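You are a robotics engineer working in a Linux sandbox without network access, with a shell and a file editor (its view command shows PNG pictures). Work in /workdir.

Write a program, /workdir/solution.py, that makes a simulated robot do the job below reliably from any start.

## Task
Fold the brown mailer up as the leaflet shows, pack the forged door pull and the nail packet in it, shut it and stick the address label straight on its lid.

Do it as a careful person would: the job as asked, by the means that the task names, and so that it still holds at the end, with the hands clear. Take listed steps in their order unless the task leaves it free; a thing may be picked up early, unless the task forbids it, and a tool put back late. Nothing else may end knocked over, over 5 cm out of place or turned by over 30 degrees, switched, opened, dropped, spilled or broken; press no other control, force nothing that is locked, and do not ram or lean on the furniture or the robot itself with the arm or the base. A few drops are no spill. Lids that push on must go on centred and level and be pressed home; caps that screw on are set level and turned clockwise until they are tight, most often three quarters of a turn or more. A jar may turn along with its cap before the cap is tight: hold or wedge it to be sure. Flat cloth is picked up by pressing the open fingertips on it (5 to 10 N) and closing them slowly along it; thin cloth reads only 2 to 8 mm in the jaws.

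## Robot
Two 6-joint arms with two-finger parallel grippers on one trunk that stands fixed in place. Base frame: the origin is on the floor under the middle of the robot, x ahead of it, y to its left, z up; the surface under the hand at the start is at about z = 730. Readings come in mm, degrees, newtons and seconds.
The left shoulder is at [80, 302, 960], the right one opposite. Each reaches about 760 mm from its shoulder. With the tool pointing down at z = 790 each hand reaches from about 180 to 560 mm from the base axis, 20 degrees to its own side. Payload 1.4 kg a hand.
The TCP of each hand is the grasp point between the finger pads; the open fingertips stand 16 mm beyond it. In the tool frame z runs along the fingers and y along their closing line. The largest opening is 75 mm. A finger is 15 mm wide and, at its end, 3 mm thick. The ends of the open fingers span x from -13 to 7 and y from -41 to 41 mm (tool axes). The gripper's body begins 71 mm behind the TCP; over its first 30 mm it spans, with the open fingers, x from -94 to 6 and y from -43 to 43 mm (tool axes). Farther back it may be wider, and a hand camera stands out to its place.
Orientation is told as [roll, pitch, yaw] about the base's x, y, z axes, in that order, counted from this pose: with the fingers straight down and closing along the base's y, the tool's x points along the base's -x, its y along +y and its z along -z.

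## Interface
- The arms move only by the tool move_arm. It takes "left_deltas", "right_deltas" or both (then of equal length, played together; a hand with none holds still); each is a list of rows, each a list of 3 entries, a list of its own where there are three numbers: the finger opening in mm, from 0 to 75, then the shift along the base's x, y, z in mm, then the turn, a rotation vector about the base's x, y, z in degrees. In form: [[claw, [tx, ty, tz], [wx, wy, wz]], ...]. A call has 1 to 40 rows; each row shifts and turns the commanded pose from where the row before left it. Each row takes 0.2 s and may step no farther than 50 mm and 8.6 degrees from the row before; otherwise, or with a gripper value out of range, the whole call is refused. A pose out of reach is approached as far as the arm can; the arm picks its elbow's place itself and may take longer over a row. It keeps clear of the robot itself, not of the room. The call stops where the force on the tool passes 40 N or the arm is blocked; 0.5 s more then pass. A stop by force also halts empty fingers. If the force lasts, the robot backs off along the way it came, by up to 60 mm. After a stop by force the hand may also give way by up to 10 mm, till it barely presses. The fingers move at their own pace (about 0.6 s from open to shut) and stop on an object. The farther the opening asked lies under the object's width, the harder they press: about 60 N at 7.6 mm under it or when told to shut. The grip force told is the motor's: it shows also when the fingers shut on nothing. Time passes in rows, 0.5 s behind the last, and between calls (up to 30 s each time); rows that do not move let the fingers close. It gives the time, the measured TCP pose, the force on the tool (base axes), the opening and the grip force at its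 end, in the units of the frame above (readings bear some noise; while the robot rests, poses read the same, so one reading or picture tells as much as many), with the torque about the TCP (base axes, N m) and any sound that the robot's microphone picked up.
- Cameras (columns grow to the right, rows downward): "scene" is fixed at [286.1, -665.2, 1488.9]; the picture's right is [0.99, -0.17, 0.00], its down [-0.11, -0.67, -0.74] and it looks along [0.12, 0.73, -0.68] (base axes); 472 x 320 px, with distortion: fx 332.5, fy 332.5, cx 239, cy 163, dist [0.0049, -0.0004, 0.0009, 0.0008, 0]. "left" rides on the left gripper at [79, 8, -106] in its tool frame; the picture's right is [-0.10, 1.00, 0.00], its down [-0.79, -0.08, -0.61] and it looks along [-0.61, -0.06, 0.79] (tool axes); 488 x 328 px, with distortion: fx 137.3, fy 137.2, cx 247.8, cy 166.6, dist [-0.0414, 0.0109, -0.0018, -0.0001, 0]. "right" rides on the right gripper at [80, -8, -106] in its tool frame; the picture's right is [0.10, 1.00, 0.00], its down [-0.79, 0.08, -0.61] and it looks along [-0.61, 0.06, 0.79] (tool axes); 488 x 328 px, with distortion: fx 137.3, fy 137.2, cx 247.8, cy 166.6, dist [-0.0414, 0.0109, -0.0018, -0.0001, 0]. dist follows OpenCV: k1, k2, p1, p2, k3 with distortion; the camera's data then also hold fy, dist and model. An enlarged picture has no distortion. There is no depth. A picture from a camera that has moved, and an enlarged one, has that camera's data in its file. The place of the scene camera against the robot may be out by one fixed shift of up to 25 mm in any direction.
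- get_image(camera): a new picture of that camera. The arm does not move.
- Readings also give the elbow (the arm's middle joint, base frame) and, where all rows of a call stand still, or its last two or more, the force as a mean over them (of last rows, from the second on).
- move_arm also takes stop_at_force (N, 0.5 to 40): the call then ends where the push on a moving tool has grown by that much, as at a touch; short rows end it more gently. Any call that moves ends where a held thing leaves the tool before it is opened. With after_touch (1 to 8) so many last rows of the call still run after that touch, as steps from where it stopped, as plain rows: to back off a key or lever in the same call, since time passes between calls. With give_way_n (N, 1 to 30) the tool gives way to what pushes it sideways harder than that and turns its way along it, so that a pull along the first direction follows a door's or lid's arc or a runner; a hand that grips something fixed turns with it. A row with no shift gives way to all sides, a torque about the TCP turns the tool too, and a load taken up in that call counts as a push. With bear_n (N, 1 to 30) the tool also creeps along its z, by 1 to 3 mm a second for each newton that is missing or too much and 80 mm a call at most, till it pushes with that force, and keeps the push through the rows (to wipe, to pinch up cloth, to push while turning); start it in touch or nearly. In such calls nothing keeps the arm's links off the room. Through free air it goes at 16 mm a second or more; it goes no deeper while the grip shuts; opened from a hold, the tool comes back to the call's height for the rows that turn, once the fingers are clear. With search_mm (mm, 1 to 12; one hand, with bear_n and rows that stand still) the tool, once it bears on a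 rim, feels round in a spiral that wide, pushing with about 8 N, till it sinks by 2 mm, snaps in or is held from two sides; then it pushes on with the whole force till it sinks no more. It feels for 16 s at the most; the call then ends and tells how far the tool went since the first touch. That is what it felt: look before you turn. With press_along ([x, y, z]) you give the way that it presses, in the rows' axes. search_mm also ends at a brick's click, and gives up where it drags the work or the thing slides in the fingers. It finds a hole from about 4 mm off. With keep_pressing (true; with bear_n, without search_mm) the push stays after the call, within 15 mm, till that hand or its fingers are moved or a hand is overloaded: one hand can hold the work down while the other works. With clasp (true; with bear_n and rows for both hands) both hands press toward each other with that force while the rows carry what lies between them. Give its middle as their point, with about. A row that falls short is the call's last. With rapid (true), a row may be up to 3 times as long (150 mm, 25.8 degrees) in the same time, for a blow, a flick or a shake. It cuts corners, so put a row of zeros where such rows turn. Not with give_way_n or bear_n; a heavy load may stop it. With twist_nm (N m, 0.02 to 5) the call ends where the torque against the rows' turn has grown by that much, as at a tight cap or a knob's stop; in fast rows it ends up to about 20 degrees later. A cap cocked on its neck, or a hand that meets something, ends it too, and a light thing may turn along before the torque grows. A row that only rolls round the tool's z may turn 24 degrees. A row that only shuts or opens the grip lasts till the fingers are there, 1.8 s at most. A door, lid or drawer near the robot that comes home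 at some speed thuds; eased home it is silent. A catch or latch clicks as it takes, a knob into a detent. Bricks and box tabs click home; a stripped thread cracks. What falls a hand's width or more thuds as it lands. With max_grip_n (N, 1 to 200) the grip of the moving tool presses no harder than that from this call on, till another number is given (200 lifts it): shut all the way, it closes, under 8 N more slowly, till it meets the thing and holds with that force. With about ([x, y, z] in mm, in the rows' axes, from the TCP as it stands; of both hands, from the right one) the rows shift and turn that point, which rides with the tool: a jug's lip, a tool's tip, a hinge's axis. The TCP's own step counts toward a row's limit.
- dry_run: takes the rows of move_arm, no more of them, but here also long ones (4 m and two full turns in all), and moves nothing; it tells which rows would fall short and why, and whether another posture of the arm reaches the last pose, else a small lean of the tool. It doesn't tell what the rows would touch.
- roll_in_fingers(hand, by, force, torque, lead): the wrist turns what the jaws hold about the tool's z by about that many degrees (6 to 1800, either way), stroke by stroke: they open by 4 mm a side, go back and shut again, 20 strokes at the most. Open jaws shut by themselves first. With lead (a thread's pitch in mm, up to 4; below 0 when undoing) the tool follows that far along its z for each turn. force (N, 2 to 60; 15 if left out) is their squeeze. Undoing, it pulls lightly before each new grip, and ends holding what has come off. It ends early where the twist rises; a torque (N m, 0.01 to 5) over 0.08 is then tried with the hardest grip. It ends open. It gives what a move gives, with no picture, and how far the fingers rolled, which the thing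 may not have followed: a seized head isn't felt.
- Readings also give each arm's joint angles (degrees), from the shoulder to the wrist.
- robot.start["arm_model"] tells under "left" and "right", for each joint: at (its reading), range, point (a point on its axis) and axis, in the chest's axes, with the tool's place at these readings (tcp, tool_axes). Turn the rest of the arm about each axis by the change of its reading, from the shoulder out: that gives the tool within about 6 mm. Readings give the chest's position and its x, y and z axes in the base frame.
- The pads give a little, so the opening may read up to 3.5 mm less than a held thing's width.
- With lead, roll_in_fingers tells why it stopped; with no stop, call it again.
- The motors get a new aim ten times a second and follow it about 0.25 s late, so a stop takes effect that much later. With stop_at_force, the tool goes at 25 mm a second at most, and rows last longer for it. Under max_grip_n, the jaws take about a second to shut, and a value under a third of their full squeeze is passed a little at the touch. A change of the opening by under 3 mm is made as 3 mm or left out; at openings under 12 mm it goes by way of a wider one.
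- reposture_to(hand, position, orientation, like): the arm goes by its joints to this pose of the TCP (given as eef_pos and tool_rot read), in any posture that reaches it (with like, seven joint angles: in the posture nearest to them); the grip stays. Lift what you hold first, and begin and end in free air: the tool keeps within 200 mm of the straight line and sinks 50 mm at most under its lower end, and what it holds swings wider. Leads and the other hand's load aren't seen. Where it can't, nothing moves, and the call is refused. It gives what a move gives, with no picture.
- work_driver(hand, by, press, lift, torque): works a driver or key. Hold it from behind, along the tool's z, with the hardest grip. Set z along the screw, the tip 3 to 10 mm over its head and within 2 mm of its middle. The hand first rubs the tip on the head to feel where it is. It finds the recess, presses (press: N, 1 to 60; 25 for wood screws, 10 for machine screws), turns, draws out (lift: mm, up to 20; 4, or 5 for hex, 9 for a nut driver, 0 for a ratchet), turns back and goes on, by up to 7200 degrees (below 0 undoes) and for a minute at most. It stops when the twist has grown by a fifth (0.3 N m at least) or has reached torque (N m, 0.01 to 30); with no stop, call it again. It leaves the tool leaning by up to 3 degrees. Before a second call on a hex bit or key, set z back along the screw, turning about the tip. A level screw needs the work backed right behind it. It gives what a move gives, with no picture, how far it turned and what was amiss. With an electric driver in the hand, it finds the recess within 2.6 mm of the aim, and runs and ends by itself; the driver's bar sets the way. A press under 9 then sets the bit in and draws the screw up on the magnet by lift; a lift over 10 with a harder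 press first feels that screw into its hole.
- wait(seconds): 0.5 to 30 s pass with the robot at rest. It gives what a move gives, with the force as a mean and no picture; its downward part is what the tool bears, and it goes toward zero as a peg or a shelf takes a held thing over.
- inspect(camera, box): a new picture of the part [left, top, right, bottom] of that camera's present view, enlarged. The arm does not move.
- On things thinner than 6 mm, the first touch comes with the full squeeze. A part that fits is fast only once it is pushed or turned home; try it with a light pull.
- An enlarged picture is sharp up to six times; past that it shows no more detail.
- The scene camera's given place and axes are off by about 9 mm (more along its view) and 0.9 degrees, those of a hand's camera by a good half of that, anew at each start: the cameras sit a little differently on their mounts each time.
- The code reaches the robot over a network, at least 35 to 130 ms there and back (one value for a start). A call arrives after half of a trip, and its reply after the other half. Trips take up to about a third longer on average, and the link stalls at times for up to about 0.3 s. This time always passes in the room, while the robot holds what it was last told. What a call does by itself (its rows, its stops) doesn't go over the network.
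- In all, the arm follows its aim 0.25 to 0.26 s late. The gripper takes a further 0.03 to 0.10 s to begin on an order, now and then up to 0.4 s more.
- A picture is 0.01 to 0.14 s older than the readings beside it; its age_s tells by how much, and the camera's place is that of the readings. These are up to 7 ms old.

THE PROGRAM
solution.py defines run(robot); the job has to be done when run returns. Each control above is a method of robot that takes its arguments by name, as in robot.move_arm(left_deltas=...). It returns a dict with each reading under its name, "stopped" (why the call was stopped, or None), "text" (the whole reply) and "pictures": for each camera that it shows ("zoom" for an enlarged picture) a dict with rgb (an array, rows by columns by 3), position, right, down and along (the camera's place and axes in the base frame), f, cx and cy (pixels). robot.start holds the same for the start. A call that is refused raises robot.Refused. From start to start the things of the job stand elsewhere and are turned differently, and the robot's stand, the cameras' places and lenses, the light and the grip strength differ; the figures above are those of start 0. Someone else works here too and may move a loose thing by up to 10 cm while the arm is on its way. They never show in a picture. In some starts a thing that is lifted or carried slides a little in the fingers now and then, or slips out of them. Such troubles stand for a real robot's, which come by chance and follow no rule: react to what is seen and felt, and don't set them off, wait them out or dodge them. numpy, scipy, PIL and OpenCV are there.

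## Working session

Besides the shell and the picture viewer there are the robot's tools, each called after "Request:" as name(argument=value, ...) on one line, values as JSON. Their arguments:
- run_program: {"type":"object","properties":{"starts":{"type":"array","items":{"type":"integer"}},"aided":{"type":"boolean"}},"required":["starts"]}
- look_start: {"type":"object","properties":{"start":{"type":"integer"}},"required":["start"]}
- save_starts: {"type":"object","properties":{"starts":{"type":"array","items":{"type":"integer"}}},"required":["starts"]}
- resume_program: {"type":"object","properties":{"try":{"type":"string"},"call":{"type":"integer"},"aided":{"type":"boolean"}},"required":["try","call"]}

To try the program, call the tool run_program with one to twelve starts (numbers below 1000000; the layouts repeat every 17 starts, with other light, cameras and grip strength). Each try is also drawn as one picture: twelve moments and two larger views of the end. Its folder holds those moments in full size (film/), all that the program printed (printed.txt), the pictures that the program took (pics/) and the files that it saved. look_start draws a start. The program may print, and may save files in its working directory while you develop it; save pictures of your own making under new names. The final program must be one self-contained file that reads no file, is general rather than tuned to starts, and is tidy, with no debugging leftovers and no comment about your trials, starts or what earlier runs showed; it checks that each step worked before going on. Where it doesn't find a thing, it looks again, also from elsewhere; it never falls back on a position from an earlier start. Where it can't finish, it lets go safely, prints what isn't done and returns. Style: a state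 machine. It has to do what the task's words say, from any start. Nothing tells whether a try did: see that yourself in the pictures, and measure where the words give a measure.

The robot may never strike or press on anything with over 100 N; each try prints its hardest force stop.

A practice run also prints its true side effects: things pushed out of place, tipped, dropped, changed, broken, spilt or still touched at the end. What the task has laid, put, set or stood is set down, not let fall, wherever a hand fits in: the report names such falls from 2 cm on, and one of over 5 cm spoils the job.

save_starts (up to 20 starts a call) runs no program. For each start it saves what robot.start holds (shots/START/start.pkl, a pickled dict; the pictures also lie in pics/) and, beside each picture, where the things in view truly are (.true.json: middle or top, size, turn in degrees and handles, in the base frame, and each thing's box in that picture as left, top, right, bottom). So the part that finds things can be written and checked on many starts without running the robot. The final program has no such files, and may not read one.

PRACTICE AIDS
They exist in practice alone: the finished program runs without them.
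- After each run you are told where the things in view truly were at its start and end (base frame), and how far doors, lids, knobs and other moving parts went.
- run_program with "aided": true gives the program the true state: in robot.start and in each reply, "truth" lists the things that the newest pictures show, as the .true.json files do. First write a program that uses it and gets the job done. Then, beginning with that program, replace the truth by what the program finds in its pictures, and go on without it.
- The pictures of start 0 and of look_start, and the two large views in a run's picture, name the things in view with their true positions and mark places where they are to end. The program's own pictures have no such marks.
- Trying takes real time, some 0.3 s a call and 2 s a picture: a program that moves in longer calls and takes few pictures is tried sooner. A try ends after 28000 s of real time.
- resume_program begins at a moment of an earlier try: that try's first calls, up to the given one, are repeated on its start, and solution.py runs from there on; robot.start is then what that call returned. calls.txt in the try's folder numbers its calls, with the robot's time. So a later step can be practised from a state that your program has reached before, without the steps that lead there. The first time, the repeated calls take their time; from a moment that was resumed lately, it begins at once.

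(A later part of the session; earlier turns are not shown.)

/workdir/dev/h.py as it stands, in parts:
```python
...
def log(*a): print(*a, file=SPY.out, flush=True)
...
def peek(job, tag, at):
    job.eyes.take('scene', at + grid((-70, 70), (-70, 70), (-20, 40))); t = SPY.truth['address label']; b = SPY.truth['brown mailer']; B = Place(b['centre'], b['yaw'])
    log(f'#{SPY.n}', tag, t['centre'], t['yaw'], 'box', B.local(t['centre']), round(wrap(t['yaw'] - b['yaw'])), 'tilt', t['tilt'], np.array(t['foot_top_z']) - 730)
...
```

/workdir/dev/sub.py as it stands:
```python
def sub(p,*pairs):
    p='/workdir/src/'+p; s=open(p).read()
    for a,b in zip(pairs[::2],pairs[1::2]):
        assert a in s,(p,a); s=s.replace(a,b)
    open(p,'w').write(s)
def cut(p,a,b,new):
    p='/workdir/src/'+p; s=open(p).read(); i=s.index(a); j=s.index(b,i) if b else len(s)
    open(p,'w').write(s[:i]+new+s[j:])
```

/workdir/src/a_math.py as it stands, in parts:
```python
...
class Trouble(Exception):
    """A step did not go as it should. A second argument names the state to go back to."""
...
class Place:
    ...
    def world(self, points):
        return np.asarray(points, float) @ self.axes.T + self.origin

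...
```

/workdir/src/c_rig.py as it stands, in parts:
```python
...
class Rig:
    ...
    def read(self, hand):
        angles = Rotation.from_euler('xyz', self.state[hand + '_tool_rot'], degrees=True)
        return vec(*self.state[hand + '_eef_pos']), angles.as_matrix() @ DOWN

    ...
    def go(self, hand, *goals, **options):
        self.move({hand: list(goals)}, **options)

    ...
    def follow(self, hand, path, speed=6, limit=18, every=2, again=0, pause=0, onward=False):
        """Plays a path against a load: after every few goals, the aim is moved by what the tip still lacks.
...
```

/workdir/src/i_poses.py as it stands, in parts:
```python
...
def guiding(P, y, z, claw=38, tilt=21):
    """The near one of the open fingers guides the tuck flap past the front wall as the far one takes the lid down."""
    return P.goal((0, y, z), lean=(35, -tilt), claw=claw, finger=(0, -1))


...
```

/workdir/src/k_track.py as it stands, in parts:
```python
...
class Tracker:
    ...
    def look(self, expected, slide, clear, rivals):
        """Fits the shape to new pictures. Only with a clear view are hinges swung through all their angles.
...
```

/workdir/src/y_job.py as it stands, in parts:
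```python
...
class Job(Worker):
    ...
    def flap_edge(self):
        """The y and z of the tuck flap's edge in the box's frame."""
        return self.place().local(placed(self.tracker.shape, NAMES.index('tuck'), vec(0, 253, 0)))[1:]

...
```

```bash
cd /workdir && sed -n 1,516p src/y_job.py
```

```text
# ---------------------------------------------------------------- the job

ATTEMPTS = 5
# The hinges that each state may move; * stands for the side that is worked on.
IN_PLAY = {'curl_lid': ('lid', 'tuck'), 'front_wall': ('front', 'lid', 'front ear+', 'front ear-'),
           'raise_lid': ('back', 'lid', 'tuck'), 'back_wall': ('front', 'back', 'lid', 'back ear+', 'back ear-'),
           'ears': ('front', 'back', 'front ear*', 'back ear*'),
           'side_wall': ('front', 'back', 'front ear*', 'back ear*', 'outer*', 'top*', 'inner*'),
           'pack': ('lid',), 'wing': ('lid', 'wing*'), 'tuck': ('lid', 'tuck'), 'shut': ('lid', 'tuck')}
CLICKED = {'front': 90.5, 'back': 89.5, 'front ear*': 89.5, 'back ear*': 89.5, 'outer*': 89.5, 'top*': 87, 'inner*': 92}
# How a lid that has been let go may stand: shut, ajar with its flap inside, with the flap on the front wall, or open.
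LID_RESTS = [{'lid': lid, 'tuck': tuck} for lid, tuck in ((91, 88), (70, 100), (52, 62), (28, 72))]
SHUT = {**LID_RESTS[0], 'wing+': 96, 'wing-': 96}


class Job(Worker):
    """The state machine. Each state looks first, does what is left of its step, checks it and names the next."""

    FIRST = 'survey'
    pinch = None

    def survey(self):
        rig, eyes, views, scenes = self.rig, self.eyes, [], [self.eyes.take('scene')]
        unseen = grid(np.arange(150, 800, 20), span(600, 20), [0])
        unseen[:, 2] = TABLE + np.maximum(np.where(unseen[:, 1] < -40, 80, 35), 2 * (unseen[:, 0] - 540)).clip(0, 330)
        rig.obstacles = cKDTree(unseen)
        rig.travel('right', aloft('right', *SURVEY[1]))
        for hand in HANDS:
            for pose in SURVEY:
                rig.travel(hand, aloft(hand, *pose).shifted(15 * self.attempt * UP))
                views.append(eyes.take(hand))
            scenes.append(eyes.take('scene'))
        if not eyes.calibrate(views + scenes, 3):
            raise Trouble('the flat blank is not found')
        views = [eyes.locate(view) for view in views]
        places = {name: seek(views, name, *WHOLE_BENCH) for name in (*PACKING, 'label')}
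        for name, place in places.items():
            if not place:
                raise Trouble(f'the {name} is not found')
        self.bench, self.tracker = Bench(rig, views, places), Tracker(eyes)
        return 'curl_lid'

    def curl_lid(self):
        """Lifts the lid's edge by friction. The set that this leaves in its fold lets the blank be rocked."""
        rig, (front, back) = self.rig, self.station('walls', 1, -1)
        P, push = self.place(), (21, 27, 16)[self.attempt % 3]
        self.approach({front: lid_root(P, 50), back: lid_edge(P, 0, 12).shifted(50 * UP)})
        P = self.look()
        rig.press({front: lid_root(P, 2)}, 24)
        rig.press({back: lid_edge(P, 0, 7)}, 8)
        against = lid_edge(P, 0, push=push)
        rig.go(back, against._replace(push=against.push + rig.goal[back].push), speed=3)
        rig.go(back, against, lid_edge(P, 3, push=push), speed=0.8)
        rig.go(back, *[lid_edge(P, angle, push=push) for angle in range(9, 55, 9)], speed=7)
        rig.go(back, lid_edge(P, 52, 30), lid_edge(P, 52, 80), speed=15)
        rig.go(front, lid_root(P, 50))
        self.watch({'lid': 10})
        if self.angle('lid') < 8:
            raise Trouble('the lid has not lifted')
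        return 'front_wall'

    def front_wall(self):
        rig, (front, back) = self.rig, hands_of('walls', self.mirror)
        P = self.watch()
        if self.angle('front') < 45:
            self.approach({front: at_front(P, -128, 38), back: poke(P, 170, 80, 10)})
            rig.press({back: poke(P, 170, 2, 10)}, 14)
            rig.go(front, at_front(P, -118, 8), at_front(P, -76, 7), speed=10)
            rig.go(back, poke(P, 170, 50, 10), poke(P, 22, 60, 40, x=BESIDE), speed=20)
            rig.press({back: poke(P, 22, 2, 40, x=BESIDE)}, 22)
            P = self.look({'front': 19, 'back': 6})
            rig.follow(front, [on_wall(P, -1, 30, angle, 55, BESIDE) for angle in (25, 38, 50, 62)], every=1)
        else:
            self.approach({front: at_front(P, -105, 60), back: poke(P, 22, 60, 40, x=BESIDE)})
            rig.press({back: poke(P, 22, 2, 40, x=BESIDE)}, 22)
            rig.go(front, at_front(P, -100, 20), on_wall(P, -1, 32, self.angle('front') - 15, 50, BESIDE))
        P = self.crease(front, 'front', BESIDE)
        rig.go(front, on_wall(P, -1, 40, 140, 25, BESIDE), on_wall(P, -1, 40, 115, 35, BESIDE),
               poke(P, -70, 50, -45, x=BESIDE), poke(P, -90, 80, -45, x=BESIDE), speed=10)
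        rig.go(back, poke(P, 25, 20, 40, x=BESIDE), poke(P, 90, 110, 40, x=BESIDE))
        self.watch({'front': 91, 'front ear+': -39, 'front ear-': -39})
        if self.angle('front') < 15:
            raise Trouble('no finger has got under the front wall', 'curl_lid')
        if self.angle('front') < 84:
            raise Trouble('the front wall does not stay upright')
        return 'raise_lid'

    def crease(self, hand, wall, x):
        """Folds a long wall far over and holds it there, so that it springs back to upright."""
        sense, P = 1 if wall == 'back' else -1, self.place()
        steps = (32, 76, 50), (33, 90, 47), (35, 105, 42), (37, 120, 35), (39, 132, 28), (40, 140, 24)
        self.rig.follow(hand, [on_wall(P, sense, *step, x) for step in steps], limit=22, every=1, again=1)
        P = self.look({wall: 138} if sense < 0 else {wall: 120}, 4 if sense < 0 else 8)
        self.rig.follow(hand, [on_wall(P, sense, 41, angle, 23, x) for angle in (140, 148, 156, 162, 164, 164)],
                        speed=4, limit=25, every=1, pause=1.5, onward=True)
        self.rig.wait(8)
        return P

    def raise_lid(self):
        """Pulls the lid and the back wall up by the tuck flap, which gives the back wall's fold a first set."""
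        rig, (front, back) = self.rig, hands_of('walls', self.mirror)
        P = self.watch()
        self.approach({front: poke(P, 5, 80, -20), back: tuck_edge(P, 268, 70, 35, 50)})
        rig.press({front: poke(P, 5, 2, -20)}, 25)
        rig.go(back, *[tuck_edge(P, *step, 50) for step in ((266, 30, 35), (262, 7, 38), (238, 6, 45))], speed=10)
        rig.goal[back] = rig.goal[back]._replace(tip=vec(1, 0, 16))
        if not 1 < rig.grip(back, 0) < 6:
            raise Trouble('the tuck flap is not in the jaws')
        length = norm(P.local(rig.tip(back))[1:] - (208, 16))
        rig.go(back, *[lid_raised(P, angle, length, 12) for angle in (12, *range(20, 91, 10))], speed=12)
        rig.wait(3)
        rig.go(back, lid_raised(P, 70, length))
        rig.grip(back, 50)
        rig.go(back, tuck_edge(P, 150, 200, 25, 50))
        rig.go(front, poke(P, 2, 15, -20), poke(P, -20, 80, -24))
        self.watch({'back': 40, 'lid': 19, 'tuck': 7}, 6)
        if self.angle('back') < 22:
            raise Trouble('the back wall has not risen')
        return 'back_wall'

    def back_wall(self):
        rig, (front, back) = self.rig, hands_of('walls', self.mirror)
        P = self.watch()
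        self.approach({front: poke(P, 5, 80, -20), back: poke(P, 215, 70, 50)})
        rig.press({front: poke(P, 5, 2, -20)}, 25)
        rig.go(back, poke(P, 160, 25, 55), poke(P, 100, 14, 55), speed=20)
        rig.follow(back, [on_wall(P, 1, 36, angle, 55) for angle in (40, 55, 70, 85)])
        rig.follow(back, [on_wall(P, 1, 40, *step) for step in ((100, 50), (112, 48), (124, 45), (134, 42))],
                   limit=22, again=1)
        rig.wait(4)
        rig.go(back, *[on_wall(P, 1, 40, *step) for step in ((110, 48), (85, 50), (58, 52))], speed=12)
        rig.go(front, poke(P, 2, 15, -22), poke(P, -22, 75, -28), poke(P, -75, 75, -30), speed=20)
        P = self.look({'back': 66, 'lid': -3})
        rig.go(front, poke(P, -75, 30, -32))
        rig.press({front: poke(P, -59, 0, -32)}, 18)
        P = self.crease(back, 'back', 0)
        rig.go(back, *[on_wall(P, 1, *step) for step in ((42, 145, 25), (40, 125, 40), (38, 105, 50))],
               poke(P, 80, 35, 50), speed=10)
        rig.move({back: [poke(P, 130, 30, 55), poke(P, 170, 45, 52)],
                  front: [poke(P, -64, 10, -32), poke(P, -90, 50, -30)]}, speed=20)
        self.watch({'back': 90, 'lid': -3, 'back ear+': -23, 'back ear-': -23}, 6)
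        if self.angle('back') < 83:
            raise Trouble('the back wall does not stay upright')
        self.mirror = -1
        return 'ears'

    def hold_box(self, hand, z=14, claw=44, push=12):
        """Takes the front wall, sets it upright and holds the box down by it."""
        P = self.place()
        self.take_wall(hand, P, z, claw, wall=self.angle('front'))
        self.rig.go(hand, clamp(P, z, wall=91), clamp(P, z, push=push, wall=91), speed=5, spin=3)
        return self.look({'front': 90})

    def ears(self):
        rig, (work, hold) = self.rig, self.station('side', self.mirror)
        P = self.hold_box(hold)
        for wall, sense in (('front', -1), ('back', 1)):
            stand, start = self.angle(wall), self.angle(wall + ' ear*') - 22
            if start > 55:
                continue
            ear = lambda angle, radius=38: on_ear(P, wall, stand, angle, radius)
            if sense < 0:
                rig.travel(work, ear(start).shifted(70 * UP))
            else:
                rig.travel(work, by_ear(P, wall, (175, 60, 90)))
                rig.go(work, ear(start + 15, 75).shifted(8 * UP), ear(start, 55))
            rig.go(work, ear(start))
            rig.follow(work, [ear(angle) for angle in [*np.arange(start + 25, 50, 22), 65, 85]], every=3)
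            rig.follow(work, [ear(angle) for angle in (100, 115, 130, 145)], again=1)
            rig.wait(9)
            rig.go(work, *[ear(angle) for angle in (120, 100, 75, 55)],
                   by_ear(P, wall, (140, 25 * sense, 25)), speed=12)
            rig.go(work, by_ear(P, wall, (165, 25 * sense, 110)))
            P = self.look({wall + ' ear*': 85})
        self.leave_wall(hold, P, 14, 44)
        self.watch({'back': 87, 'front ear*': 87, 'back ear*': 83})
        if min(self.angle('front ear*'), self.angle('back ear*')) < 70:
            raise Trouble('an ear does not stay in')
        return 'side_wall'

    def side_wall(self):
        rig, (work, hold) = self.rig, self.station('side', self.mirror)
        P = self.hold_box(hold)
        rig.travel(work, on_side(P, 215, 45, 45, 0, -12))
        rig.go(hold, clamp(P, wall=86, lean=-33).shifted(22 * UP), speed=10)
        rig.go(work, on_side(P, 205, 12, 50, 0, -12), on_side(P, 172, 10, 55, 0, -12), speed=10)
        rig.go(hold, clamp(P, wall=91), clamp(P, push=15, wall=91), speed=6, spin=3)
        P = self.look({'outer*': 13}, 6)
        rig.follow(work, [on_side(P, *arc(88.2, 1, 84, angle, 4), 50) for angle in (20, 35, 50, 65, 78, 90)])

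        def over(angle, lean):
            return on_side(P, 86 - 30 * sin(angle) + 4 * cos(angle), 54 + 30 * cos(angle) + 2 * sin(angle), lean, 54)

        rig.go(work, over(0, 45), speed=4)
        rig.follow(work, [over(*step) for step in ((20, 42), (40, 38), (60, 34), (80, 30))])
        rig.follow(work, [over(95, 24), over(110, 18)])
        rig.go(work, on_side(P, 56, 34, 8, 54), on_side(P, 60, 18, 0, 50), speed=4)
        P = self.look({'outer*': 90, 'top*': 98, 'inner*': 42, 'front ear*': 90, 'back ear*': 90})
        clicks = rig.clicks
        rig.go(work, astride_side(P, 11, 32), speed=3)
        rig.go(work, astride_side(P, 10, 22), astride_side(P, 13, 0), astride_side(P, 15, 0), speed=2)
        rig.wait(8)
        rig.go(work, astride_side(P, 14, 0), speed=1, max_grip_n=8)
        rig.wait(1)
        for z, push in ((11, 10), (8, 15), (6, 18)):
            rig.go(work, astride_side(P, z, 0, push), speed=1)
        rig.go(work, astride_side(P, 7, 0), speed=1, max_grip_n=3)
        rig.wait(1)
        rig.grip(work, 40)
        rig.go(work, astride_side(P, 25, 40), astride_side(P, 68, 40), speed=10, max_grip_n=200)
        rig.go(work, on_side_top(P, 75))
        rig.go(work, on_side_top(P, 61), speed=5)
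        rig.go(work, on_side_top(P, 56, 6), on_side_top(P, 55, 14), on_side_top(P, 55, 22), speed=2)
        rig.go(work, on_side_top(P, 80), speed=10)
        self.leave_wall(hold, P, 14, 44)
        if rig.clicks == clicks:
            raise Trouble('the side wall has not clicked home')
        self.tracker.lock(self.sided(CLICKED))
        self.mirror = -self.mirror
        return 'ears' if self.mirror > 0 else 'pack'

    def pack(self):
        name = next(name for name in PACKING if name not in self.packed)
        if self.attempt:
            self.watch()
        else:
            self.station('wing', self.mirror)
        for _ in range(4):
            slot = Place(self.place().world((0, PACKING[name].y, 0)), self.place().yaw)
            hand = self.transfer(name, lambda: slot)
            place = self.bench.places[name]
            place = self.in_box(place) and self.seek_in_box(hand, name) or place
            in_slot = (abs(slot.local(place.origin)[:2]) < PACKING[name].slack).all()
            if in_slot and abs(sin(place.yaw - slot.yaw)) < 0.15:
                del self.bench.places[name]
                self.packed.append(name)
                return 'pack' if len(self.packed) < len(PACKING) else 'wing'
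        raise Trouble(f'the {name} does not get to its place in the box')

    def wing(self):
        rig, (work, hold) = self.rig, self.station('wing', self.mirror)
        P = self.hold_box(hold, 28, 34, 10)
        lid, wing = self.lid_lean(), self.angle('wing*')
        if wing < 45:
            rig.travel(work, wing_grip(P, lid, wing, 44, 50))
            rig.go(work, wing_grip(P, lid, wing, 44), speed=12)
            if not 1 < rig.grip(work, 0) < 6:
                raise Trouble('the wing is not in the jaws')
            rig.go(work, *[wing_grip(P, -4, angle, 0) for angle in (20, 40, 60, 80, 100, 118)], speed=10)
            rig.wait(5)
            rig.go(work, *[wing_grip(P, -4, angle, 0) for angle in (100, 80, 68)], speed=10)
            rig.grip(work, 24)
            rig.go(work, wing_grip(P, -4, 68, 24, 36), speed=15)
            P = self.look({'wing*': 65, 'lid': -4})
            lid = self.lid_lean()
            rig.go(work, wing_clip(P, lid, 135, 36, 9))
        else:
            rig.travel(work, wing_clip(P, lid, 135, 36, 9))
        rig.go(work, wing_clip(P, lid, 100, 36, 9), wing_clip(P, lid, 72, 36, 9), speed=8)
        rig.go(work, wing_clip(P, lid, 66, 28, 2), wing_clip(P, lid, 46, 26, 2), speed=5)
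        rig.go(work, wing_clip(P, lid, 44, 12, 2), speed=2)
        rig.wait(4)
        rig.go(work, *[wing_clip(P, lid, *step) for step in ((44, 28, 4), (70, 34, 7), (135, 40, 9))], speed=8)
        self.leave_wall(hold, P, 28, 34)
        self.watch({'wing*': 95, 'lid': lid})
        if self.angle('wing*') < 88:
            raise Trouble('a wing does not stay in')
        self.mirror = -self.mirror
        return 'wing' if self.mirror > 0 else 'tuck'

    def tuck(self):
        rig, (work, hold) = self.rig, self.station('tuck', 1, -1)
        P = self.hold_box(hold, 28, 34, 10)
        lid, tuck = self.lid_lean(), max(self.angle('tuck'), 4 - self.lid_lean())
        rig.travel(work, tuck_grip(P, lid, tuck, 44, aside=90))
        rig.go(work, tuck_grip(P, lid, tuck, 44), speed=12)
        if not 1 < rig.grip(work, 0) < 6:
            raise Trouble('the tuck flap is not in the jaws')
        steps = (-8, 30), (-14, 60), (-20, 80), (-26, 100), (-29, 114)
        rig.go(work, *[tuck_grip(P, *step, 0) for step in steps if step[1] > tuck], speed=10)
        rig.wait(7)
        rig.go(work, tuck_grip(P, -21, 88, 0), tuck_grip(P, -14, 66, 0), speed=10)
        rig.grip(work, 24)
        rig.go(work, tuck_grip(P, -14, 66, 24, 60), speed=15)
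        self.leave_wall(hold, P, 28, 34)
        self.watch({'tuck': 62, 'lid': -11})
        if self.angle('tuck') < 48:
            raise Trouble('the tuck flap does not stay bent')
        return 'shut'

    def shut(self):
        """Gets the tuck flap into the box and presses the lid home."""
        rig = self.rig
        self.watch(rivals=LID_RESTS if self.attempt else ())
        if self.angle('lid') < 25:
            self.station('shut', 1, -1)
        work, hold = hands_of('shut', self.mirror)
        if self.angle('lid') > 62 and self.angle('tuck') > 80:
            self.approach({work: on_lid(self.place(), self.angle('lid')).shifted(35 * UP)})
        else:
            self.steer_in(work, hold)
        P = self.place()
        rig.go(work, *[on_lid(P, lid, push) for lid, push in ((86, 6), (91, 8), (91, 16))], speed=4)
        rig.wait(8)
        rig.go(work, on_lid(P, 90).shifted(15 * UP), on_lid(P, 90).shifted(70 * UP), speed=12)
        self.watch(SHUT, rivals=LID_RESTS[1:])
        if self.angle('lid') < 87:
            raise Trouble('the lid does not stay shut')
        self.tracker.lock(SHUT)
        return 'take_label'

    def steer_in(self, work, hold):
        """Lowers the lid by the tuck flap and bends that in behind the front wall, with the other hand as a stop
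        behind the box. Ends with a finger on the lid."""
        rig, P, lid, tuck = self.rig, self.place(), self.lid_lean(), self.angle('tuck')
        self.approach({work: on_tuck(P, lid, tuck, 25, 25)})
        rig.go(work, on_tuck(P, lid, tuck, 4, 25), speed=8)
        steps = (5, 82), (18, 79), (30, 75), (40, 71), (48, 68), (53, 66)
        rig.follow(work, [on_tuck(P, *step, 2) for step in steps if step[0] > min(lid, 50)], speed=8)
        P = self.look({'lid': 54, 'tuck': 68}, 8, clear=True)
        rig.travel(hold, backstop(P, 90, 45))
        rig.press({hold: backstop(P, 67, 0)}, 18)
        P = self.hook_flap(work, P) if self.attempt else self.push_flap(work, P)
        rig.go(work, on_lid(P, 82, 4, 8, 42), on_lid(P, 85, 4), speed=3, spin=3)
        rig.go(hold, backstop(P, 75, 10), backstop(P, 90, 50), speed=20)

    def flap_edge(self):
        """The y and z of the tuck flap's edge in the box's frame."""
        return self.place().local(placed(self.tracker.shape, NAMES.index('tuck'), vec(0, 253, 0)))[1:]

    def push_flap(self, hand, P):
        """Bends the tuck flap in by its face, and guides it down into the box."""
        rig, steps = self.rig, ((60, 53), (69, 50), (78, 47), (87, 44), (96, 41), (105, 38))
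        rig.follow(hand, [on_tuck(P, 55, bend, claw=claw) for bend, claw in steps], speed=5, every=1, again=1)
        for inward in (0, 3.5, 7):
            if inward:
                z = 84 + np.clip(1.5 * (self.lid_lean() - 57), 0, 3 * inward)
                rig.follow(hand, [guiding(P, y, z) for y in (inward / 2 - 45, inward - 43)],
                           speed=3, every=1, onward=True)
            P = self.look({'lid': 56, 'tuck': 106}, 8, clear=True)
            log('bend', inward, self.flap_edge())
            if self.flap_edge()[0] > -52.5:
                break
        if self.flap_edge()[0] < -56:
            raise Trouble('the tuck flap does not bend in')
        steps = *[(inward - 43, z) for z in (78, 72, 66)], (inward - 45, 61), (inward / 2 - 47, 57), (-48, 55)
        rig.follow(hand, [guiding(P, *step) for step in steps], speed=3, every=1, onward=True)
        return P

    def hook_flap(self, hand, P):
        """The same by the flap's edge, for a lid with too little spring left to bear a push on the flap's face."""
        rig, (y, z) = self.rig, self.flap_edge()
        rig.go(hand, guiding(P, y - 8, z + 12, 70, 12), guiding(P, y - 8, z - 9, 70, 12), speed=5)
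        peek(self, 'hook', P.world((0, -50, 80)))
        steps = (-72, 83, 11), (-66, 77, 10), (-59, 71, 9), (-52, 66, 8), (-45, 62, 7)
        rig.follow(hand, [guiding(P, y, z, 66, tilt) for y, z, tilt in steps], speed=4, every=1, again=1)
        P = self.look({'lid': 56, 'tuck': 106}, 8, clear=True)
        log('bend hook', self.flap_edge())
        if self.flap_edge()[0] < -56:
            raise Trouble('the tuck flap does not bend in')
        rig.follow(hand, [guiding(P, -45, 57, 66, tilt) for tilt in (4, 1, -2, -5)], speed=3, every=1, onward=True)
        peek(self, 'down', P.world((0, -50, 80)))
        rig.go(hand, guiding(P, -55, 70, 60, 0), speed=4)
        return P

    def find_label(self, hand):
        """Where the label lies on its feeder, if it does."""
        last = self.bench.places['label']
        edge = last.world(grid((-70, 70), (-40, 70), [75]))
        return seek(self.views_of(hand, edge.mean(0), 230, (170, 130), edge), 'label', last.xy, (140, 140))

    def take_label(self):
        rig, merits = self.rig, self.bench.labelling(self.tracker.shape[None, :3])
        self.pinch = pinch = sorted(merits, key=merits.get)[-1 - self.attempt // 2]
        hand = pinch.hand
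        log('pinch', pinch, merits[pinch])
        self.retire(OTHER[hand])
        found = self.find_label(hand)
        if not found:
            raise Trouble('the label is not found on its feeder')
        L = Place(found.xy, found.yaw, pinch.mirror)
        log('label', L.xy, L.yaw)
        rig.travel(hand, label_pinch(L, pinch, 36, 95, 26))
        deep = (0, -4, 3, -7, 0)[self.attempt]
        rig.follow(hand, [label_pinch(L, pinch, out, 75, 26) for out in (35, 29, deep)], every=1, again=1)
        peek(self, 'in', L.world((0, 0, 75)))
        if rig.grip(hand, 0) > 2.5:
            rig.grip(hand, 26)
            rig.go(hand, label_pinch(L, pinch, 36, 75, 26), speed=6)
            raise Trouble('the jaws have shut on the feeder')
        peek(self, 'grip', L.world((0, 0, 75)))
        rig.go(hand, label_pinch(L, pinch, 4, 85), label_pinch(L, pinch, 8, 105), speed=3)
        rig.go(hand, label_pinch(L, pinch, 8, 105).shifted(40 * UP), speed=8)
        peek(self, 'off', L.world((0, -30, 75)))
        P = Place(ZERO, 0, L.mirror)
        held = label_lay(P, pinch, 48)
        rig.cargo[hand] = (P.world(hanging(grid(span(37, 9), span(22, 11), [0]), 48)) - held.tcp()) @ held.R
        return 'stick_label'

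    def label_over(self, hand, P, name, heights):
        """Sees the label on or over the lid; `heights` gives its height at points in the box's frame."""
        view = self.eyes.take(hand, P.world(grid((-90, 90), (-56, 56), (LID, LID + 45))))
        xs, ys = (at + span(75, 1) for at in P.xy)
        floor = heights(P.local(plane(xs, ys, 0)))[..., 2]
        place, score = find([view], name, xs, ys, P.yaw + span(24, 1), floor)
        log('seen', name, P.local(place.origin), wrap(place.yaw - P.yaw), round(score, 2))
        peek(self, 'seen', P.world((0, 0, LID)))
        return place if score > THINGS[name].least else None

    def aim_label(self, work, helper, side):
        """Brings the held label over the middle of the lid, as the other hand sees it from one side.
        Gives the place that the hand has to aim at for that, or None if no label is seen."""
        rig, P = self.rig, self.place()
        self.approach({work: label_lay(P, self.pinch, 70, back=60)})
        self.face(helper, P.world((-15, 0, LID + 20)), 210, azimuth(-P.axes[:, 0]) + side, 76 - abs(side) / 5)
        P = aim = self.look()
        rig.travel(work, label_lay(P, self.pinch, 70, back=20))
        rig.go(work, label_lay(P, self.pinch, 52), speed=8)
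        slew = self.pinch.mirror * np.interp(self.pinch.turn, (55, 70), (3.5, 1.7))     # undone as the label flattens
        for _ in range(6):
            seen = self.label_over(helper, P, 'held label', lambda points: hanging(points, 52))
            if not seen:
                return None
            shift, twist = P.xy - seen.xy, wrap(P.yaw + slew - seen.yaw)
            if norm(shift) < 2 and abs(twist) < 1.5:
                break
            aim = Place(aim.xy + shift, aim.yaw + twist, self.mirror)
            rig.go(work, label_lay(aim, self.pinch, 52), speed=5)
        return aim

    def stick_label(self):
        """Lays the label's free end on the lid, presses it on with the other hand, and lets the held end go."""
        rig, pinch = self.rig, self.pinch
        work, helper = pinch.hand, OTHER[pinch.hand]
        self.mirror = -SIDE[work]
        aim = self.aim_label(work, helper, 0) or self.aim_label(work, helper, 50 * SIDE[work])
        if not aim:
            self.retire(work)
            if not self.find_label(helper):
                raise Trouble('the label is lost', 'give_up')
            rig.cargo[work] = NOTHING
            raise Trouble('the label has stayed on its feeder', 'take_label')
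        P = self.place()
        rig.go(work, *[label_lay(aim, pinch, z, back=back) for z, back in ((30, 0), (18, 3), (6, 5))], speed=3)
        rig.cargo[work] = NOTHING
        peek(self, 'down', P.world((0, 0, LID)))
        rig.travel(helper, dab(P, -28, 40))
        self.rub(helper, P, (-28, -6))
        rig.go(work, label_lay(aim, pinch, 10, 10, 5), speed=2)
        rig.go(work, *[label_lay(aim, pinch, 10, 10, 5, out) for out in (15, 45)], speed=3)
        rig.go(work, label_lay(aim, pinch, 45, 10, 5, 60), speed=15)
        peek(self, 'out', P.world((0, 0, LID)))
        return 'smooth_label'

    def rub(self, hand, P, xs):
        """Presses on the lid at one x after another, and stays down at the last."""
        for x in xs:
            here = P.local(self.rig.tip(hand))[0]
            self.rig.go(hand, dab(P, here, 13), dab(P, x, 13), speed=8)
            self.rig.go(hand, dab(P, x, 3), dab(P, x, 2, 8), speed=4)

    def smooth_label(self):
        helper, P = OTHER[self.pinch.hand], self.place()
        if self.attempt:
            self.approach({helper: dab(P, 12, 40)})
        self.rub(helper, P, (12, 26, 38, -16, -38))
        self.rig.go(helper, dab(P, -38, 45), speed=12)
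        return 'check_label'

    def check_label(self):
        helper, P = OTHER[self.pinch.hand], self.place()
        self.retire(self.pinch.hand)
        self.face(helper, P.world((0, 0, LID)), 230, azimuth(-P.axes[:, 0]) + (0, 50, -50)[self.attempt % 3], 70)
        P = self.look(slide=8)
        seen = self.label_over(helper, P, 'stuck label', lambda points: 0 * points + LID)
        if not seen or norm(seen.xy - P.xy) > 12 or abs(wrap(seen.yaw - P.yaw)) > 6:
            raise Trouble('the label is not seen straight in the middle of the lid')
        return 'done'

    def step(self, state):
        """Runs a state and gives the next. After a trouble it lets go, and as a rule gives the same state again.
        The attempts are counted anew only where the job has got farther than before."""
        if self.tracker:
            self.tracker.in_play = [self.hinge(name) for name in IN_PLAY.get(state, ())]
        try:
            following = getattr(self, state)()
        except (Trouble, ValueError, self.rig.robot.Refused) as trouble:
            log('TROUBLE', state, repr(trouble))
            print(f'{state}: {trouble.args[0]}')
            self.attempt, self.unsure = self.attempt + 1, True
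            self.let_go()
            if self.attempt >= ATTEMPTS:
                return 'give_up'
            if self.attempt % 2 == 0 and self.bench:
                self.bench.shunned.append(self.place().xy)
            return trouble.args[1] if isinstance(trouble, Trouble) and trouble.args[1:] else state
        mark = state, following, self.mirror, len(self.packed)
        if mark not in self.reached:
            self.reached.add(mark)
            self.attempt, self.bench.shunned = 0, []
        return following

    def give_up(self):
        """Sets down what a hand still carries, and takes both hands away."""
        rig = self.rig
        for hand in [h for h in HANDS if len(rig.cargo[h])]:
            with suppress(Trouble):
                rig.go(hand, rig.goal[hand]._replace(p=vec(*rig.tip(hand)[:2], TABLE + 8)), speed=5, stop_at_force=12)
            rig.grip(hand, min(75, rig.width(hand) + 15))
            rig.cargo[hand] = NOTHING
        self.let_go()
        for hand in HANDS:
            with suppress(Trouble):
                self.retire(hand)
```

```bash
cd /workdir && sed -n 100,191p src/i_poses.py; cat dev/tq.py; cat sh; ls runs 2>/dev/null | tail -5; ls -d */ | head -30
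```

```text
    goal = P.goal((30 + aside + out * sin(40), 54, 175 + out * cos(40)), lean=(40, 0), claw=claw)
    return with_lid(P, P.swung(goal, (0, 54, 156.8), (1, 0, 0), tuck), lid)


def on_tuck(P, lid, tuck, off=0, lean=35, claw=38):
    """Open jaws astride the fold between lid and tuck flap: one finger on the flap's face, the other on the lid,
    well behind the fold, in which it would catch. Wider jaws reach farther out on the flap."""
    angles, radius = {'back': 90, 'lid': lid, 'tuck': tuck}, np.interp(tuck + 3 * (claw - 38), (62, 105), (18, 30))
    near = folded('tuck', (0, 209.5 + radius, -CARD / 2 - off), angles)
    far = folded('lid', grid([0], np.arange(150, 210), [-5]), angles)
    rise = (far[abs(norm(far - near) - claw).argmin()] - near)[2]
    tilt = np.clip(np.degrees(np.arcsin(np.clip(rise / claw, -1, 1))), np.interp(lid, (-5, 20), (5, -14)), 21)
    return P.goal(near, lean=(lean, -tilt), claw=claw, finger=(0, -1))


def guiding(P, y, z, claw=38, tilt=21):
    """The near one of the open fingers guides the tuck flap past the front wall as the far one takes the lid down."""
    return P.goal((0, y, z), lean=(35, -tilt), claw=claw, finger=(0, -1))


def on_lid(P, lid, push=0, tilt=0, claw=66):
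    """The far one of the open fingers on the lid. With the jaws level, the near one passes before the box."""
    return P.goal(folded('lid', (0, 177, -5), {'back': 90, 'lid': lid}), lean=(33, -tilt), claw=claw, finger=(0, 1),
                  push=(0, 0, -push))


def backstop(P, y, z):
    """Shut fingers on the table behind the back wall."""
    return P.goal((10, y, z), lean=(-35, 10), cam=180)


def label_pinch(L, pinch, out, z, claw=0):
    """Fingers above and below a corner of the label, where it overhangs its feeder."""
    R = L.axes @ Rz(pinch.turn) @ Rx(-90 - pinch.slope) @ Rz(pinch.roll) * [1, L.mirror, 1]
    return Goal(L.world((29 + out * sin(pinch.turn), pinch.y - out * cos(pinch.turn), z)), R, claw, vec(1, 0, 16), ZERO)


def label_lay(P, pinch, height, claw=0, back=0, out=0):
    """The held label over the shut lid, its free end lowest."""
    L = Place(P.xy, P.yaw + 180 * (P.mirror != pinch.mirror), pinch.mirror)
    R = L.axes @ Ry(-25) @ Rx(-10 * cos(pinch.turn)) @ Rz(pinch.turn) @ Rx(-90) @ Rz(pinch.roll) * [1, L.mirror, 1]
    return Goal(L.world((25 + back, pinch.y, LID + height)) - out * R[:, 2], R, claw, vec(1, 0, 16), ZERO)


def hanging(points, height):
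    """Points in the box's frame, raised onto the label as it hangs from fingers at this height over the lid."""
    return points * [1, 1, 0] + np.multiply.outer(LID + height - (25 - points[..., 0]) * tan(32), UP)


def dab(P, x, height, push=0):
    return P.goal((x, 1, LID + height), lean=(-30, 0), cam=180, claw=24, push=(0, 0, -push))


# The farthest poses of each stage, in pairs that are taken together: of the hand that works, and of the other.

def wall_poses(P):
    hold = poke(P, 5, 2, -20)
    return [(lid_root(P, 2), lid_edge(P, 0, 10)), (lid_root(P, 2), lid_edge(P, 54)),
            (hold, tuck_edge(P, 262, 7, 38, 50)), (hold, lid_raised(P, 90, 20)),
            (hold, tuck_edge(P, 238, 6, 45, 50)), (hold, poke(P, 200, 50, 52)), (hold, poke(P, 100, 14, 55)),
            (hold, tuck_edge(P, 150, 200, 25, 50)),
            (at_front(P, -128, 38), poke(P, 170, 80, 10)),
            *[(at_front(P, y, 8), poke(P, 170, 3, 10)) for y in (-118, -97, -76)],
            *[(on_wall(P, -1, *step, BESIDE), poke(P, 22, 2, 40, x=BESIDE)) for step in ((30, 25, 55), (43, 160, 22))],
            (poke(P, -58, 0, -32), on_wall(P, 1, 43, 160, 22))]


def side_poses(P):
    work = [on_ear(P, wall, 90, angle) for wall in ('front', 'back') for angle in (-60, 45, 145)]
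    work += [on_side(P, 215, 45, 45, 0, -12), on_side(P, 205, 12, 50, 0, -12), on_side(P, 172, 10, 55, 0, -12),
             on_side(P, 92, 85, 50), on_side(P, 60, 18, 0, 50), astride_side(P, 25, 40), astride_side(P, 68, 40),
             on_side_top(P, 55)]
    return [(goal, clamp(P, 80 if k == 0 else 14)) for k, goal in enumerate(work)]


def wing_poses(P):
    work = [*[wing_grip(P, lid, 0, 44, 50) for lid in (-14, 4)], *[wing_grip(P, -4, wing, 0) for wing in (0, 60, 118)],
            wing_grip(P, -4, 68, 24, 36), wing_clip(P, 0, 44, 28, 2), wing_clip(P, 0, 135, 40, 9)]
    return [(goal, clamp(P, 28)) for goal in work]


def tuck_poses(P):
    work = [tuck_grip(P, 0, 0, 44, aside=90), tuck_grip(P, -12, 16, 44, aside=90), tuck_grip(P, -12, 16, 0),
            tuck_grip(P, -29, 114, 0), tuck_grip(P, -14, 66, 24, 60)]
    return [(goal, clamp(P, 28)) for goal in work]


def shut_poses(P):
    idle = P.goal((-220, 0, 120), lean=(-30, -10), cam=180)
    return [(on_tuck(P, -8, 62, 25, 25), idle), (on_tuck(P, 5, 82), idle), (on_tuck(P, 18, 79), idle),
            (on_tuck(P, 53, 66), backstop(P, 90, 45)), (guiding(P, -48, 55), backstop(P, 66, 0)),
            (on_lid(P, 90), backstop(P, 90, 45))]
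"""near/far tips in the box frame: python3 dev/tq.py RUN lo hi hand"""
import sys; ARGS=sys.argv[1:]; sys.argv=sys.argv[:1]
exec(open('/workdir/dev/env.py').read())
run,lo,hi,h=ARGS[0],int(ARGS[1]),int(ARGS[2]),ARGS[3]
M=pickle.load(open(f'/workdir/runs/{run}/moves.pkl','rb')); job=load(f'/workdir/runs/{run}/ck_{checkpoints(run)[-1]}.pkl')['job']; rig=job.rig
k=[k for k in pickle.load(open(f'/workdir/runs/{run}/looks.pkl','rb')) if k['n']<hi][-1]; P=Place(k['true'],k['true'][2])
for m in M:
    if lo<=m['n']<=hi:
        rig.state=m['r']; p,R=rig.pose(h); T=sorted([P.local(p+R@vec(1,s*rig.width(h)/2,16)) for s in (1,-1)],key=lambda t:t[1])
        print(m['n'],T[0][1:].round().astype(int),T[1][1:].round().astype(int),end='; ')
#!/bin/bash
# ./sh RUN : compact trace of the shut state
awk '/== shut/{f=1} /== take_label/{f=0} f' runs/$1/trace.txt | grep -E "^#|bend|TROUBLE" | sed -E 's/ fr[0-9]+ ba[0-9]+//; s/ fe\+.*ERR/ ERR/; s/ flap//; s/ +/ /g; s/\[ /[/g' | tail -n +${2:-1} | tr '\n' ';'; echo
099_start53
099_start55
100_start31
101_start31
102_start31
dev/
old/
pics/
runs/
shots/
src/
start0/
v/
```

```bash
cd /workdir && cat src/c_rig.py
```

```text
# ---------------------------------------------------------------- moving

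OPEN = 8    # jaws that are told to stay this far apart hold nothing, so they lose nothing when card springs out of them


class Rig:
    """Both arms, moved by goals. `obstacles` holds the points that free moves keep clear of, and `cargo` those
    of what a hand carries, in its tool's frame."""

    def __init__(self, robot):
        self.robot, self.state = robot, robot.start
        self.arms = {h: Arm(robot.start, h) for h in HANDS}
        self.command, self.aim, self.slack, self.droop = {}, {}, {}, dict.fromkeys(HANDS, np.zeros(6))
        for hand in HANDS:
            self.relax(hand)
        self.claw = {h: float(np.clip(round(self.width(h)), 0, 75)) for h in HANDS}
        self.goal = {h: Goal(*self.pose(h), self.claw[h], ZERO, ZERO) for h in HANDS}
        self.obstacles = cKDTree([ZERO])
        self.cargo = dict.fromkeys(HANDS, NOTHING)
        self.bias = {h: ZERO for h in HANDS}
        self.in_air = dict.fromkeys(HANDS, True)
        self.clicks = 0

    def read(self, hand):
        angles = Rotation.from_euler('xyz', self.state[hand + '_tool_rot'], degrees=True)
        return vec(*self.state[hand + '_eef_pos']), angles.as_matrix() @ DOWN

    def joints(self, hand):
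        return self.arms[hand].solve(*self.read(hand))[0]

    def pose(self, hand, load=ZERO):
        arm = self.arms[hand]
        return arm.truly(self.joints(hand), arm.errors, load)

    def tip(self, hand):
        p, R = self.pose(hand)
        return p + R @ self.goal[hand].tip

    def force(self, hand):
        return vec(*self.state[hand + '_wrist_force'])

    def width(self, hand):
        return self.state[hand + '_gripper_width']

    def balls(self, hand):
        arm = self.arms[hand]
        return arm.cover(arm.bent(self.joints(hand), arm.errors), self.width(hand))

    def call(self, control, **arguments):
        """Gives the reason if the call has been cut short."""
        self.state = getattr(self.robot, control)(**arguments)
        self.clicks += 'click' in self.state.get('heard', '')
        return self.state['stopped'] or next((key for key in self.state if 'out of reach' in key), None)

    def relax(self, hand):
        """Goes on from where the arm is, as the robot does after a stop."""
        self.command[hand], self.aim[hand], self.slack[hand] = self.read(hand), self.joints(hand), np.zeros(6)

    def lead(self, hand, q):
        """The pose to command so that the joints come to rest at these angles, in spite of friction and droop."""
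        self.slack[hand] = np.clip(self.slack[hand] + (q - self.aim[hand]) / LAG, -1, 1)
        self.aim[hand] = q
        return self.arms[hand].forward(q + LAG * self.slack[hand] - self.droop[hand])[:2]

    def play(self, paths, speed, spin, **options):
        """Plays a list of (joint angles, opening) for each hand named."""
        paths = {h: [(*self.lead(h, q), claw) for q, claw in path] for h, path in paths.items()}
        now, rows, poses = dict(self.command), {h: [] for h in paths}, {h: [] for h in paths}
        for i in range(max(map(len, paths.values()))):
            ends = {h: path[min(i, len(path) - 1)] for h, path in paths.items()}
            steps = {h: (p - now[h][0], turn_of(R @ now[h][1].T)) for h, (p, R, _) in ends.items()}
            count = int(max(max(norm(d) / speed, norm(w) / spin) for d, w in steps.values())) + 1
            for h, (d, w) in steps.items():
                rows[h] += [[float(ends[h][2]), (d / count).tolist(), (w / count).tolist()]] * count
                poses[h] += [(now[h][0] + d * t, turn(w * t) @ now[h][1]) for t in np.arange(1, count + 1) / count]
                now[h] = ends[h][:2]
        for first in range(0, len(next(iter(rows.values()))), 40):
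            part = slice(first, first + 40)
            stop = self.call('move_arm', **{h + '_deltas': rows[h][part] for h in paths}, **options)
            for h in paths:
                self.command[h], self.claw[h] = poses[h][part][-1], rows[h][part][-1][0]
            if stop:
                for h in paths:
                    self.relax(h)
                raise (OutOfReach if 'out of reach' in stop else Trouble)(stop)

    def move(self, paths, speed=30, spin=7, **options):
        """Plays a list of goals for each hand named; speed and spin are mm and degrees a row."""
        readings = {h: [(self.arms[h].reading(g), g.claw) for g in path] for h, path in paths.items()}
        self.goal.update({h: path[-1] for h, path in paths.items()})
        self.in_air.update(dict.fromkeys(paths, False))
        for _ in range(5):
            try:
                return self.play(readings, speed, spin, **options)
            except Trouble as stop:
                if 'held thing' not in stop.args[0] or min(path[-1].claw for path in paths.values()) < OPEN:
                    raise
            readings = {h: path[np.argmin([abs(q - self.joints(h)).sum() for q, _ in path]):]
                        for h, path in readings.items()}
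        raise Trouble('a move is stopped again and again')

    def go(self, hand, *goals, **options):
        self.move({hand: list(goals)}, **options)

    def gaps(self, hand, q, claw):
        """What is left beyond the margins to the joints' limits, the things, the table, the trunk and the other arm."""
        arm, other = self.arms[hand], OTHER[hand]
        read, true = arm.cover(q, claw), arm.cover(arm.bent(q, arm.errors), claw)
        near = np.minimum(norm(true[:, :, None] - self.balls(other)),
                          norm(read[:, :, None] - self.arms[other].cover(self.joints(other), self.width(other))))
        gaps = [self.obstacles.query(true, distance_upper_bound=120)[0].clip(0, 120) - 20, true[..., 2] - TABLE - 20,
                in_bounds(read) - 12, norm((read - arm.shoulder)[..., :2]) - 70,
                (near - RADII).min(-1) - 15]
        p, R = arm.truly(q, arm.errors)
        cargo = p[:, None] + np.r_[[ZERO], self.cargo[hand]] @ inverse(R)
        load = np.minimum(self.obstacles.query(cargo, distance_upper_bound=120)[0], cargo[..., 2] - TABLE).min(-1)
        return np.stack([arm.room(q) - 6, load - 15, *[(gap - RADII).min(-1) for gap in gaps]], -1)

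    def route(self, hand, start, end, claw, caution):
        """Joint angles between which straight moves are free, with room to spare round the things if that can be had.
        `caution` is added to the margin from the other arm."""
        arm, chance = self.arms[hand], np.random.default_rng(0)
        p, R = arm.forward(np.stack([start, end]))[:2]
        steps = np.outer((45, 90), unit(np.delete(grid(*[span(1, 1)] * 3), 13, 0))).reshape(-1, 3)
        porches = np.concatenate(arm.solve(p[:, None] + steps, R[:, None] + np.zeros((len(steps), 3, 3)))[0])
        for spare, growth, spread in ((16, 1.2, 20), (7, 0.7, 30), (0, 0.4, 20), (0, 0.4, 40)):
            along = chance.uniform(-0.3, 1.3, (400, 1)).clip(0, 1)
            vias = start + along * (end - start) + chance.random((400, 1)) * chance.normal(0, spread, (400, 6))
            margins, growths = vec(0, spare, spare, 0, 0, 0, caution), vec(0.4, growth, growth, *[0.4] * 4)
            corners = self.detour(hand, start, end, claw, np.r_[porches, vias], margins, growths)
            if corners:
                return corners
        raise NoWay(f'no free way for the {hand} hand')

    def detour(self, hand, start, end, claw, vias, margins, growths):
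        """A free way over two of these vias at most, or None. From a tight start or end the gaps need only grow
        by so many millimetres a degree."""
        ends = np.stack([start, end])
        least = self.gaps(hand, ends, claw) - margins - 1.5

        def clear(q):
            away = norm(q[:, None] - ends)[..., None]
            return (self.gaps(hand, q, claw) - margins >= np.minimum(0, (least + growths * away).min(1))).all(-1)

        def free(a, b):
            return all(clear(np.linspace(a, b, int(abs(b - a).max() / step) + 2)).all() for step in (12, 1.5))

        if free(start, end):
            return [start, end]
        vias, reached = vias[clear(vias)], ([], [])
        for via in vias[np.argsort(norm(vias - start) + norm(vias - end))]:
            first, last = free(start, via), free(via, end)
            if first and last:
                return [start, via, end]
            if first or last:
                for other in sorted(reached[int(first)], key=lambda q: norm(q - via))[:2]:
                    if free(via, other):
                        return [start, via, other, end] if first else [start, other, via, end]
                reached[int(last)].append(via)
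        return None

    def rows_between(self, hand, corners):
        """Joint angles along straight moves between these, about a row apart."""
        path = []
        for a, b in zip(corners, corners[1:]):
            q = np.linspace(a, b, 120)
            p, R = self.arms[hand].forward(q)[:2]
            rows = np.maximum(norm(np.diff(p, axis=0)) / 40, norm(turn_of(R[1:] @ inverse(R[:-1]))) / 7).cumsum()
            marks = np.searchsorted(rows, np.linspace(0, rows[-1], int(rows[-1]) + 2)[1:] - 1e-9) + 1
            path += [q[k] for k in [*marks, marks[-1]]]
        return path

    def allowed(self, hand, path, claw):
        """Whether the robot would let an arm go through these joint angles, past the other."""
        p, R = self.arms[hand].forward(np.array(path[::-1 - len(path) // 40][::-1]))[:2]
        p, R = np.r_[[self.command[hand][0]], p], np.r_[[self.command[hand][1]], R]
        steps = zip(np.diff(p, axis=0), turn_of(R[1:] @ inverse(R[:-1])))
        rows = [[float(claw), d.tolist(), w.tolist()] for d, w in steps]
        try:
            return 'other arm' not in self.robot.dry_run(**{hand + '_deltas': rows})['text']
        except self.robot.Refused:
            return True

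    def travel(self, hand, goal):
        """Goes to a goal by a way that keeps clear of everything."""
        arm = self.arms[hand]
        end = arm.reading(goal)
        if arm.room(end) < 0:
            raise Trouble(f'a pose is out of the {hand} hand\'s reach')
        claw = max(goal.claw, self.width(hand))
        if self.gaps(hand, end[None], claw)[0, -1] < -30:
            raise NoWay(f'the {OTHER[hand]} arm is in the way')
        for caution in (0, 20, 45):
            path = self.rows_between(hand, self.route(hand, self.joints(hand), end, claw, caution))
            if self.gaps(hand, np.array(path), claw)[:, -1].min() > 45 or self.allowed(hand, path, goal.claw):
                self.goal[hand], self.in_air[hand] = goal, True
                with suppress(OutOfReach):
                    self.play({hand: [(q, goal.claw) for q in path + path[-1:] * 2]}, 49, 8.5)
                    break
            log('guard', hand, caution)
        else:
            raise NoWay(f'the {OTHER[hand]} arm is in the way')
        self.droop[hand] = self.droop[hand] + self.joints(hand) - end
        if abs(self.droop[hand]).max() > MOST_DROOP:
            self.droop[hand] = np.zeros(6)
            self.command[hand] = arm.forward(self.joints(hand) + LAG * self.slack[hand])[:2]

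    def follow(self, hand, path, speed=6, limit=18, every=2, again=0, pause=0, onward=False):
        """Plays a path against a load: after every few goals, the aim is moved by what the tip still lacks.
        A path that goes onward from the last one keeps what that had gathered."""
        bias = self.bias[hand] if onward else ZERO
        for first in [*range(0, len(path), every), *[len(path)] * again]:
            part = path[first:first + every] or path[-1:]
            self.go(hand, *[goal.shifted(bias) for goal in part], speed=speed)
            if pause:
                self.wait(pause)
            self.bias[hand] = bias
            bias = bias + 0.75 * (part[-1].p - self.tip(hand))
            bias = bias * min(1, limit / max(norm(bias), 1e-6))

    def press(self, goals, force):
        """Sets hands down at their goals till they bear on what is there with about this force."""
        self.move({h: [goal.shifted(9 * UP)] for h, goal in goals.items()}, speed=15)
        free, push = {h: np.clip(self.force(h)[2], -3, 4) for h in goals}, dict.fromkeys(goals, 0.4 * force)
        while max(push.values()) < force + 36:
            self.move({h: [goal._replace(push=-push[h] * UP)] for h, goal in goals.items()}, speed=4)
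            lack = {h: force + free[h] - self.force(h)[2] for h in goals}
            if max(lack.values()) < 2.5:
                return
            push = {h: push[h] + 0.75 * lack[h] for h in goals}
        raise Trouble('no surface under the fingers')

    def grip(self, hand, claw):
        self.goal[hand] = self.goal[hand]._replace(claw=claw)
        self.claw[hand] = claw
        if self.call('move_arm', **{hand + '_deltas': [[float(claw), [0, 0, 0], [0, 0, 0]]] * 2}):
            self.relax(hand)
        return self.width(hand)

    def wait(self, seconds):
        self.call('wait', seconds=seconds)
```

```bash
cd /workdir && export OMP_NUM_THREADS=1 && cp -r src old/src_2050 && python3 - <<'E'
exec(open('/workdir/dev/sub.py').read())
s=open('src/y_job.py').read()
a=s.index("        rig.go(hand, guiding(P, y - 8, z + 12, 70, 12)")
b=s.index("    def find_label")
new='''        rig.follow(hand, [guiding(P, y - 9, z + 10, 70, 0), guiding(P, y - 9, z - 10, 70, 14)], speed=5, every=1)
        peek(self, 'hook', P.world((0, -50, 80)))
        steps = (-71, 83), (-65, 77), (-58, 70), (-50, 65), (-43, 62)
        rig.follow(hand, [guiding(P, *step, 66, 15) for step in steps], speed=4, every=1, again=1, onward=True)
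        P = self.look({'lid': 52, 'tuck': 104}, 8, clear=True)
        log('bend hook', self.flap_edge())
        if self.flap_edge()[0] < -56:
            raise Trouble('the tuck flap does not bend in')
        rig.follow(hand, [guiding(P, -44, 58, 66, tilt) for tilt in (10, 5, 0, -5)], speed=3, every=1, onward=True)
        peek(self, 'down', P.world((0, -50, 80)))
        rig.go(hand, guiding(P, -55, 70, 60, 0), speed=4)
        return P

'''
open('src/y_job.py','w').write(s[:a]+new+s[b:])
E
STOP=take_label TRIES=2 TRUTH=0 ./b 097_start31 783
```

```text
undefined T0 in save
undefined T0 in run
```

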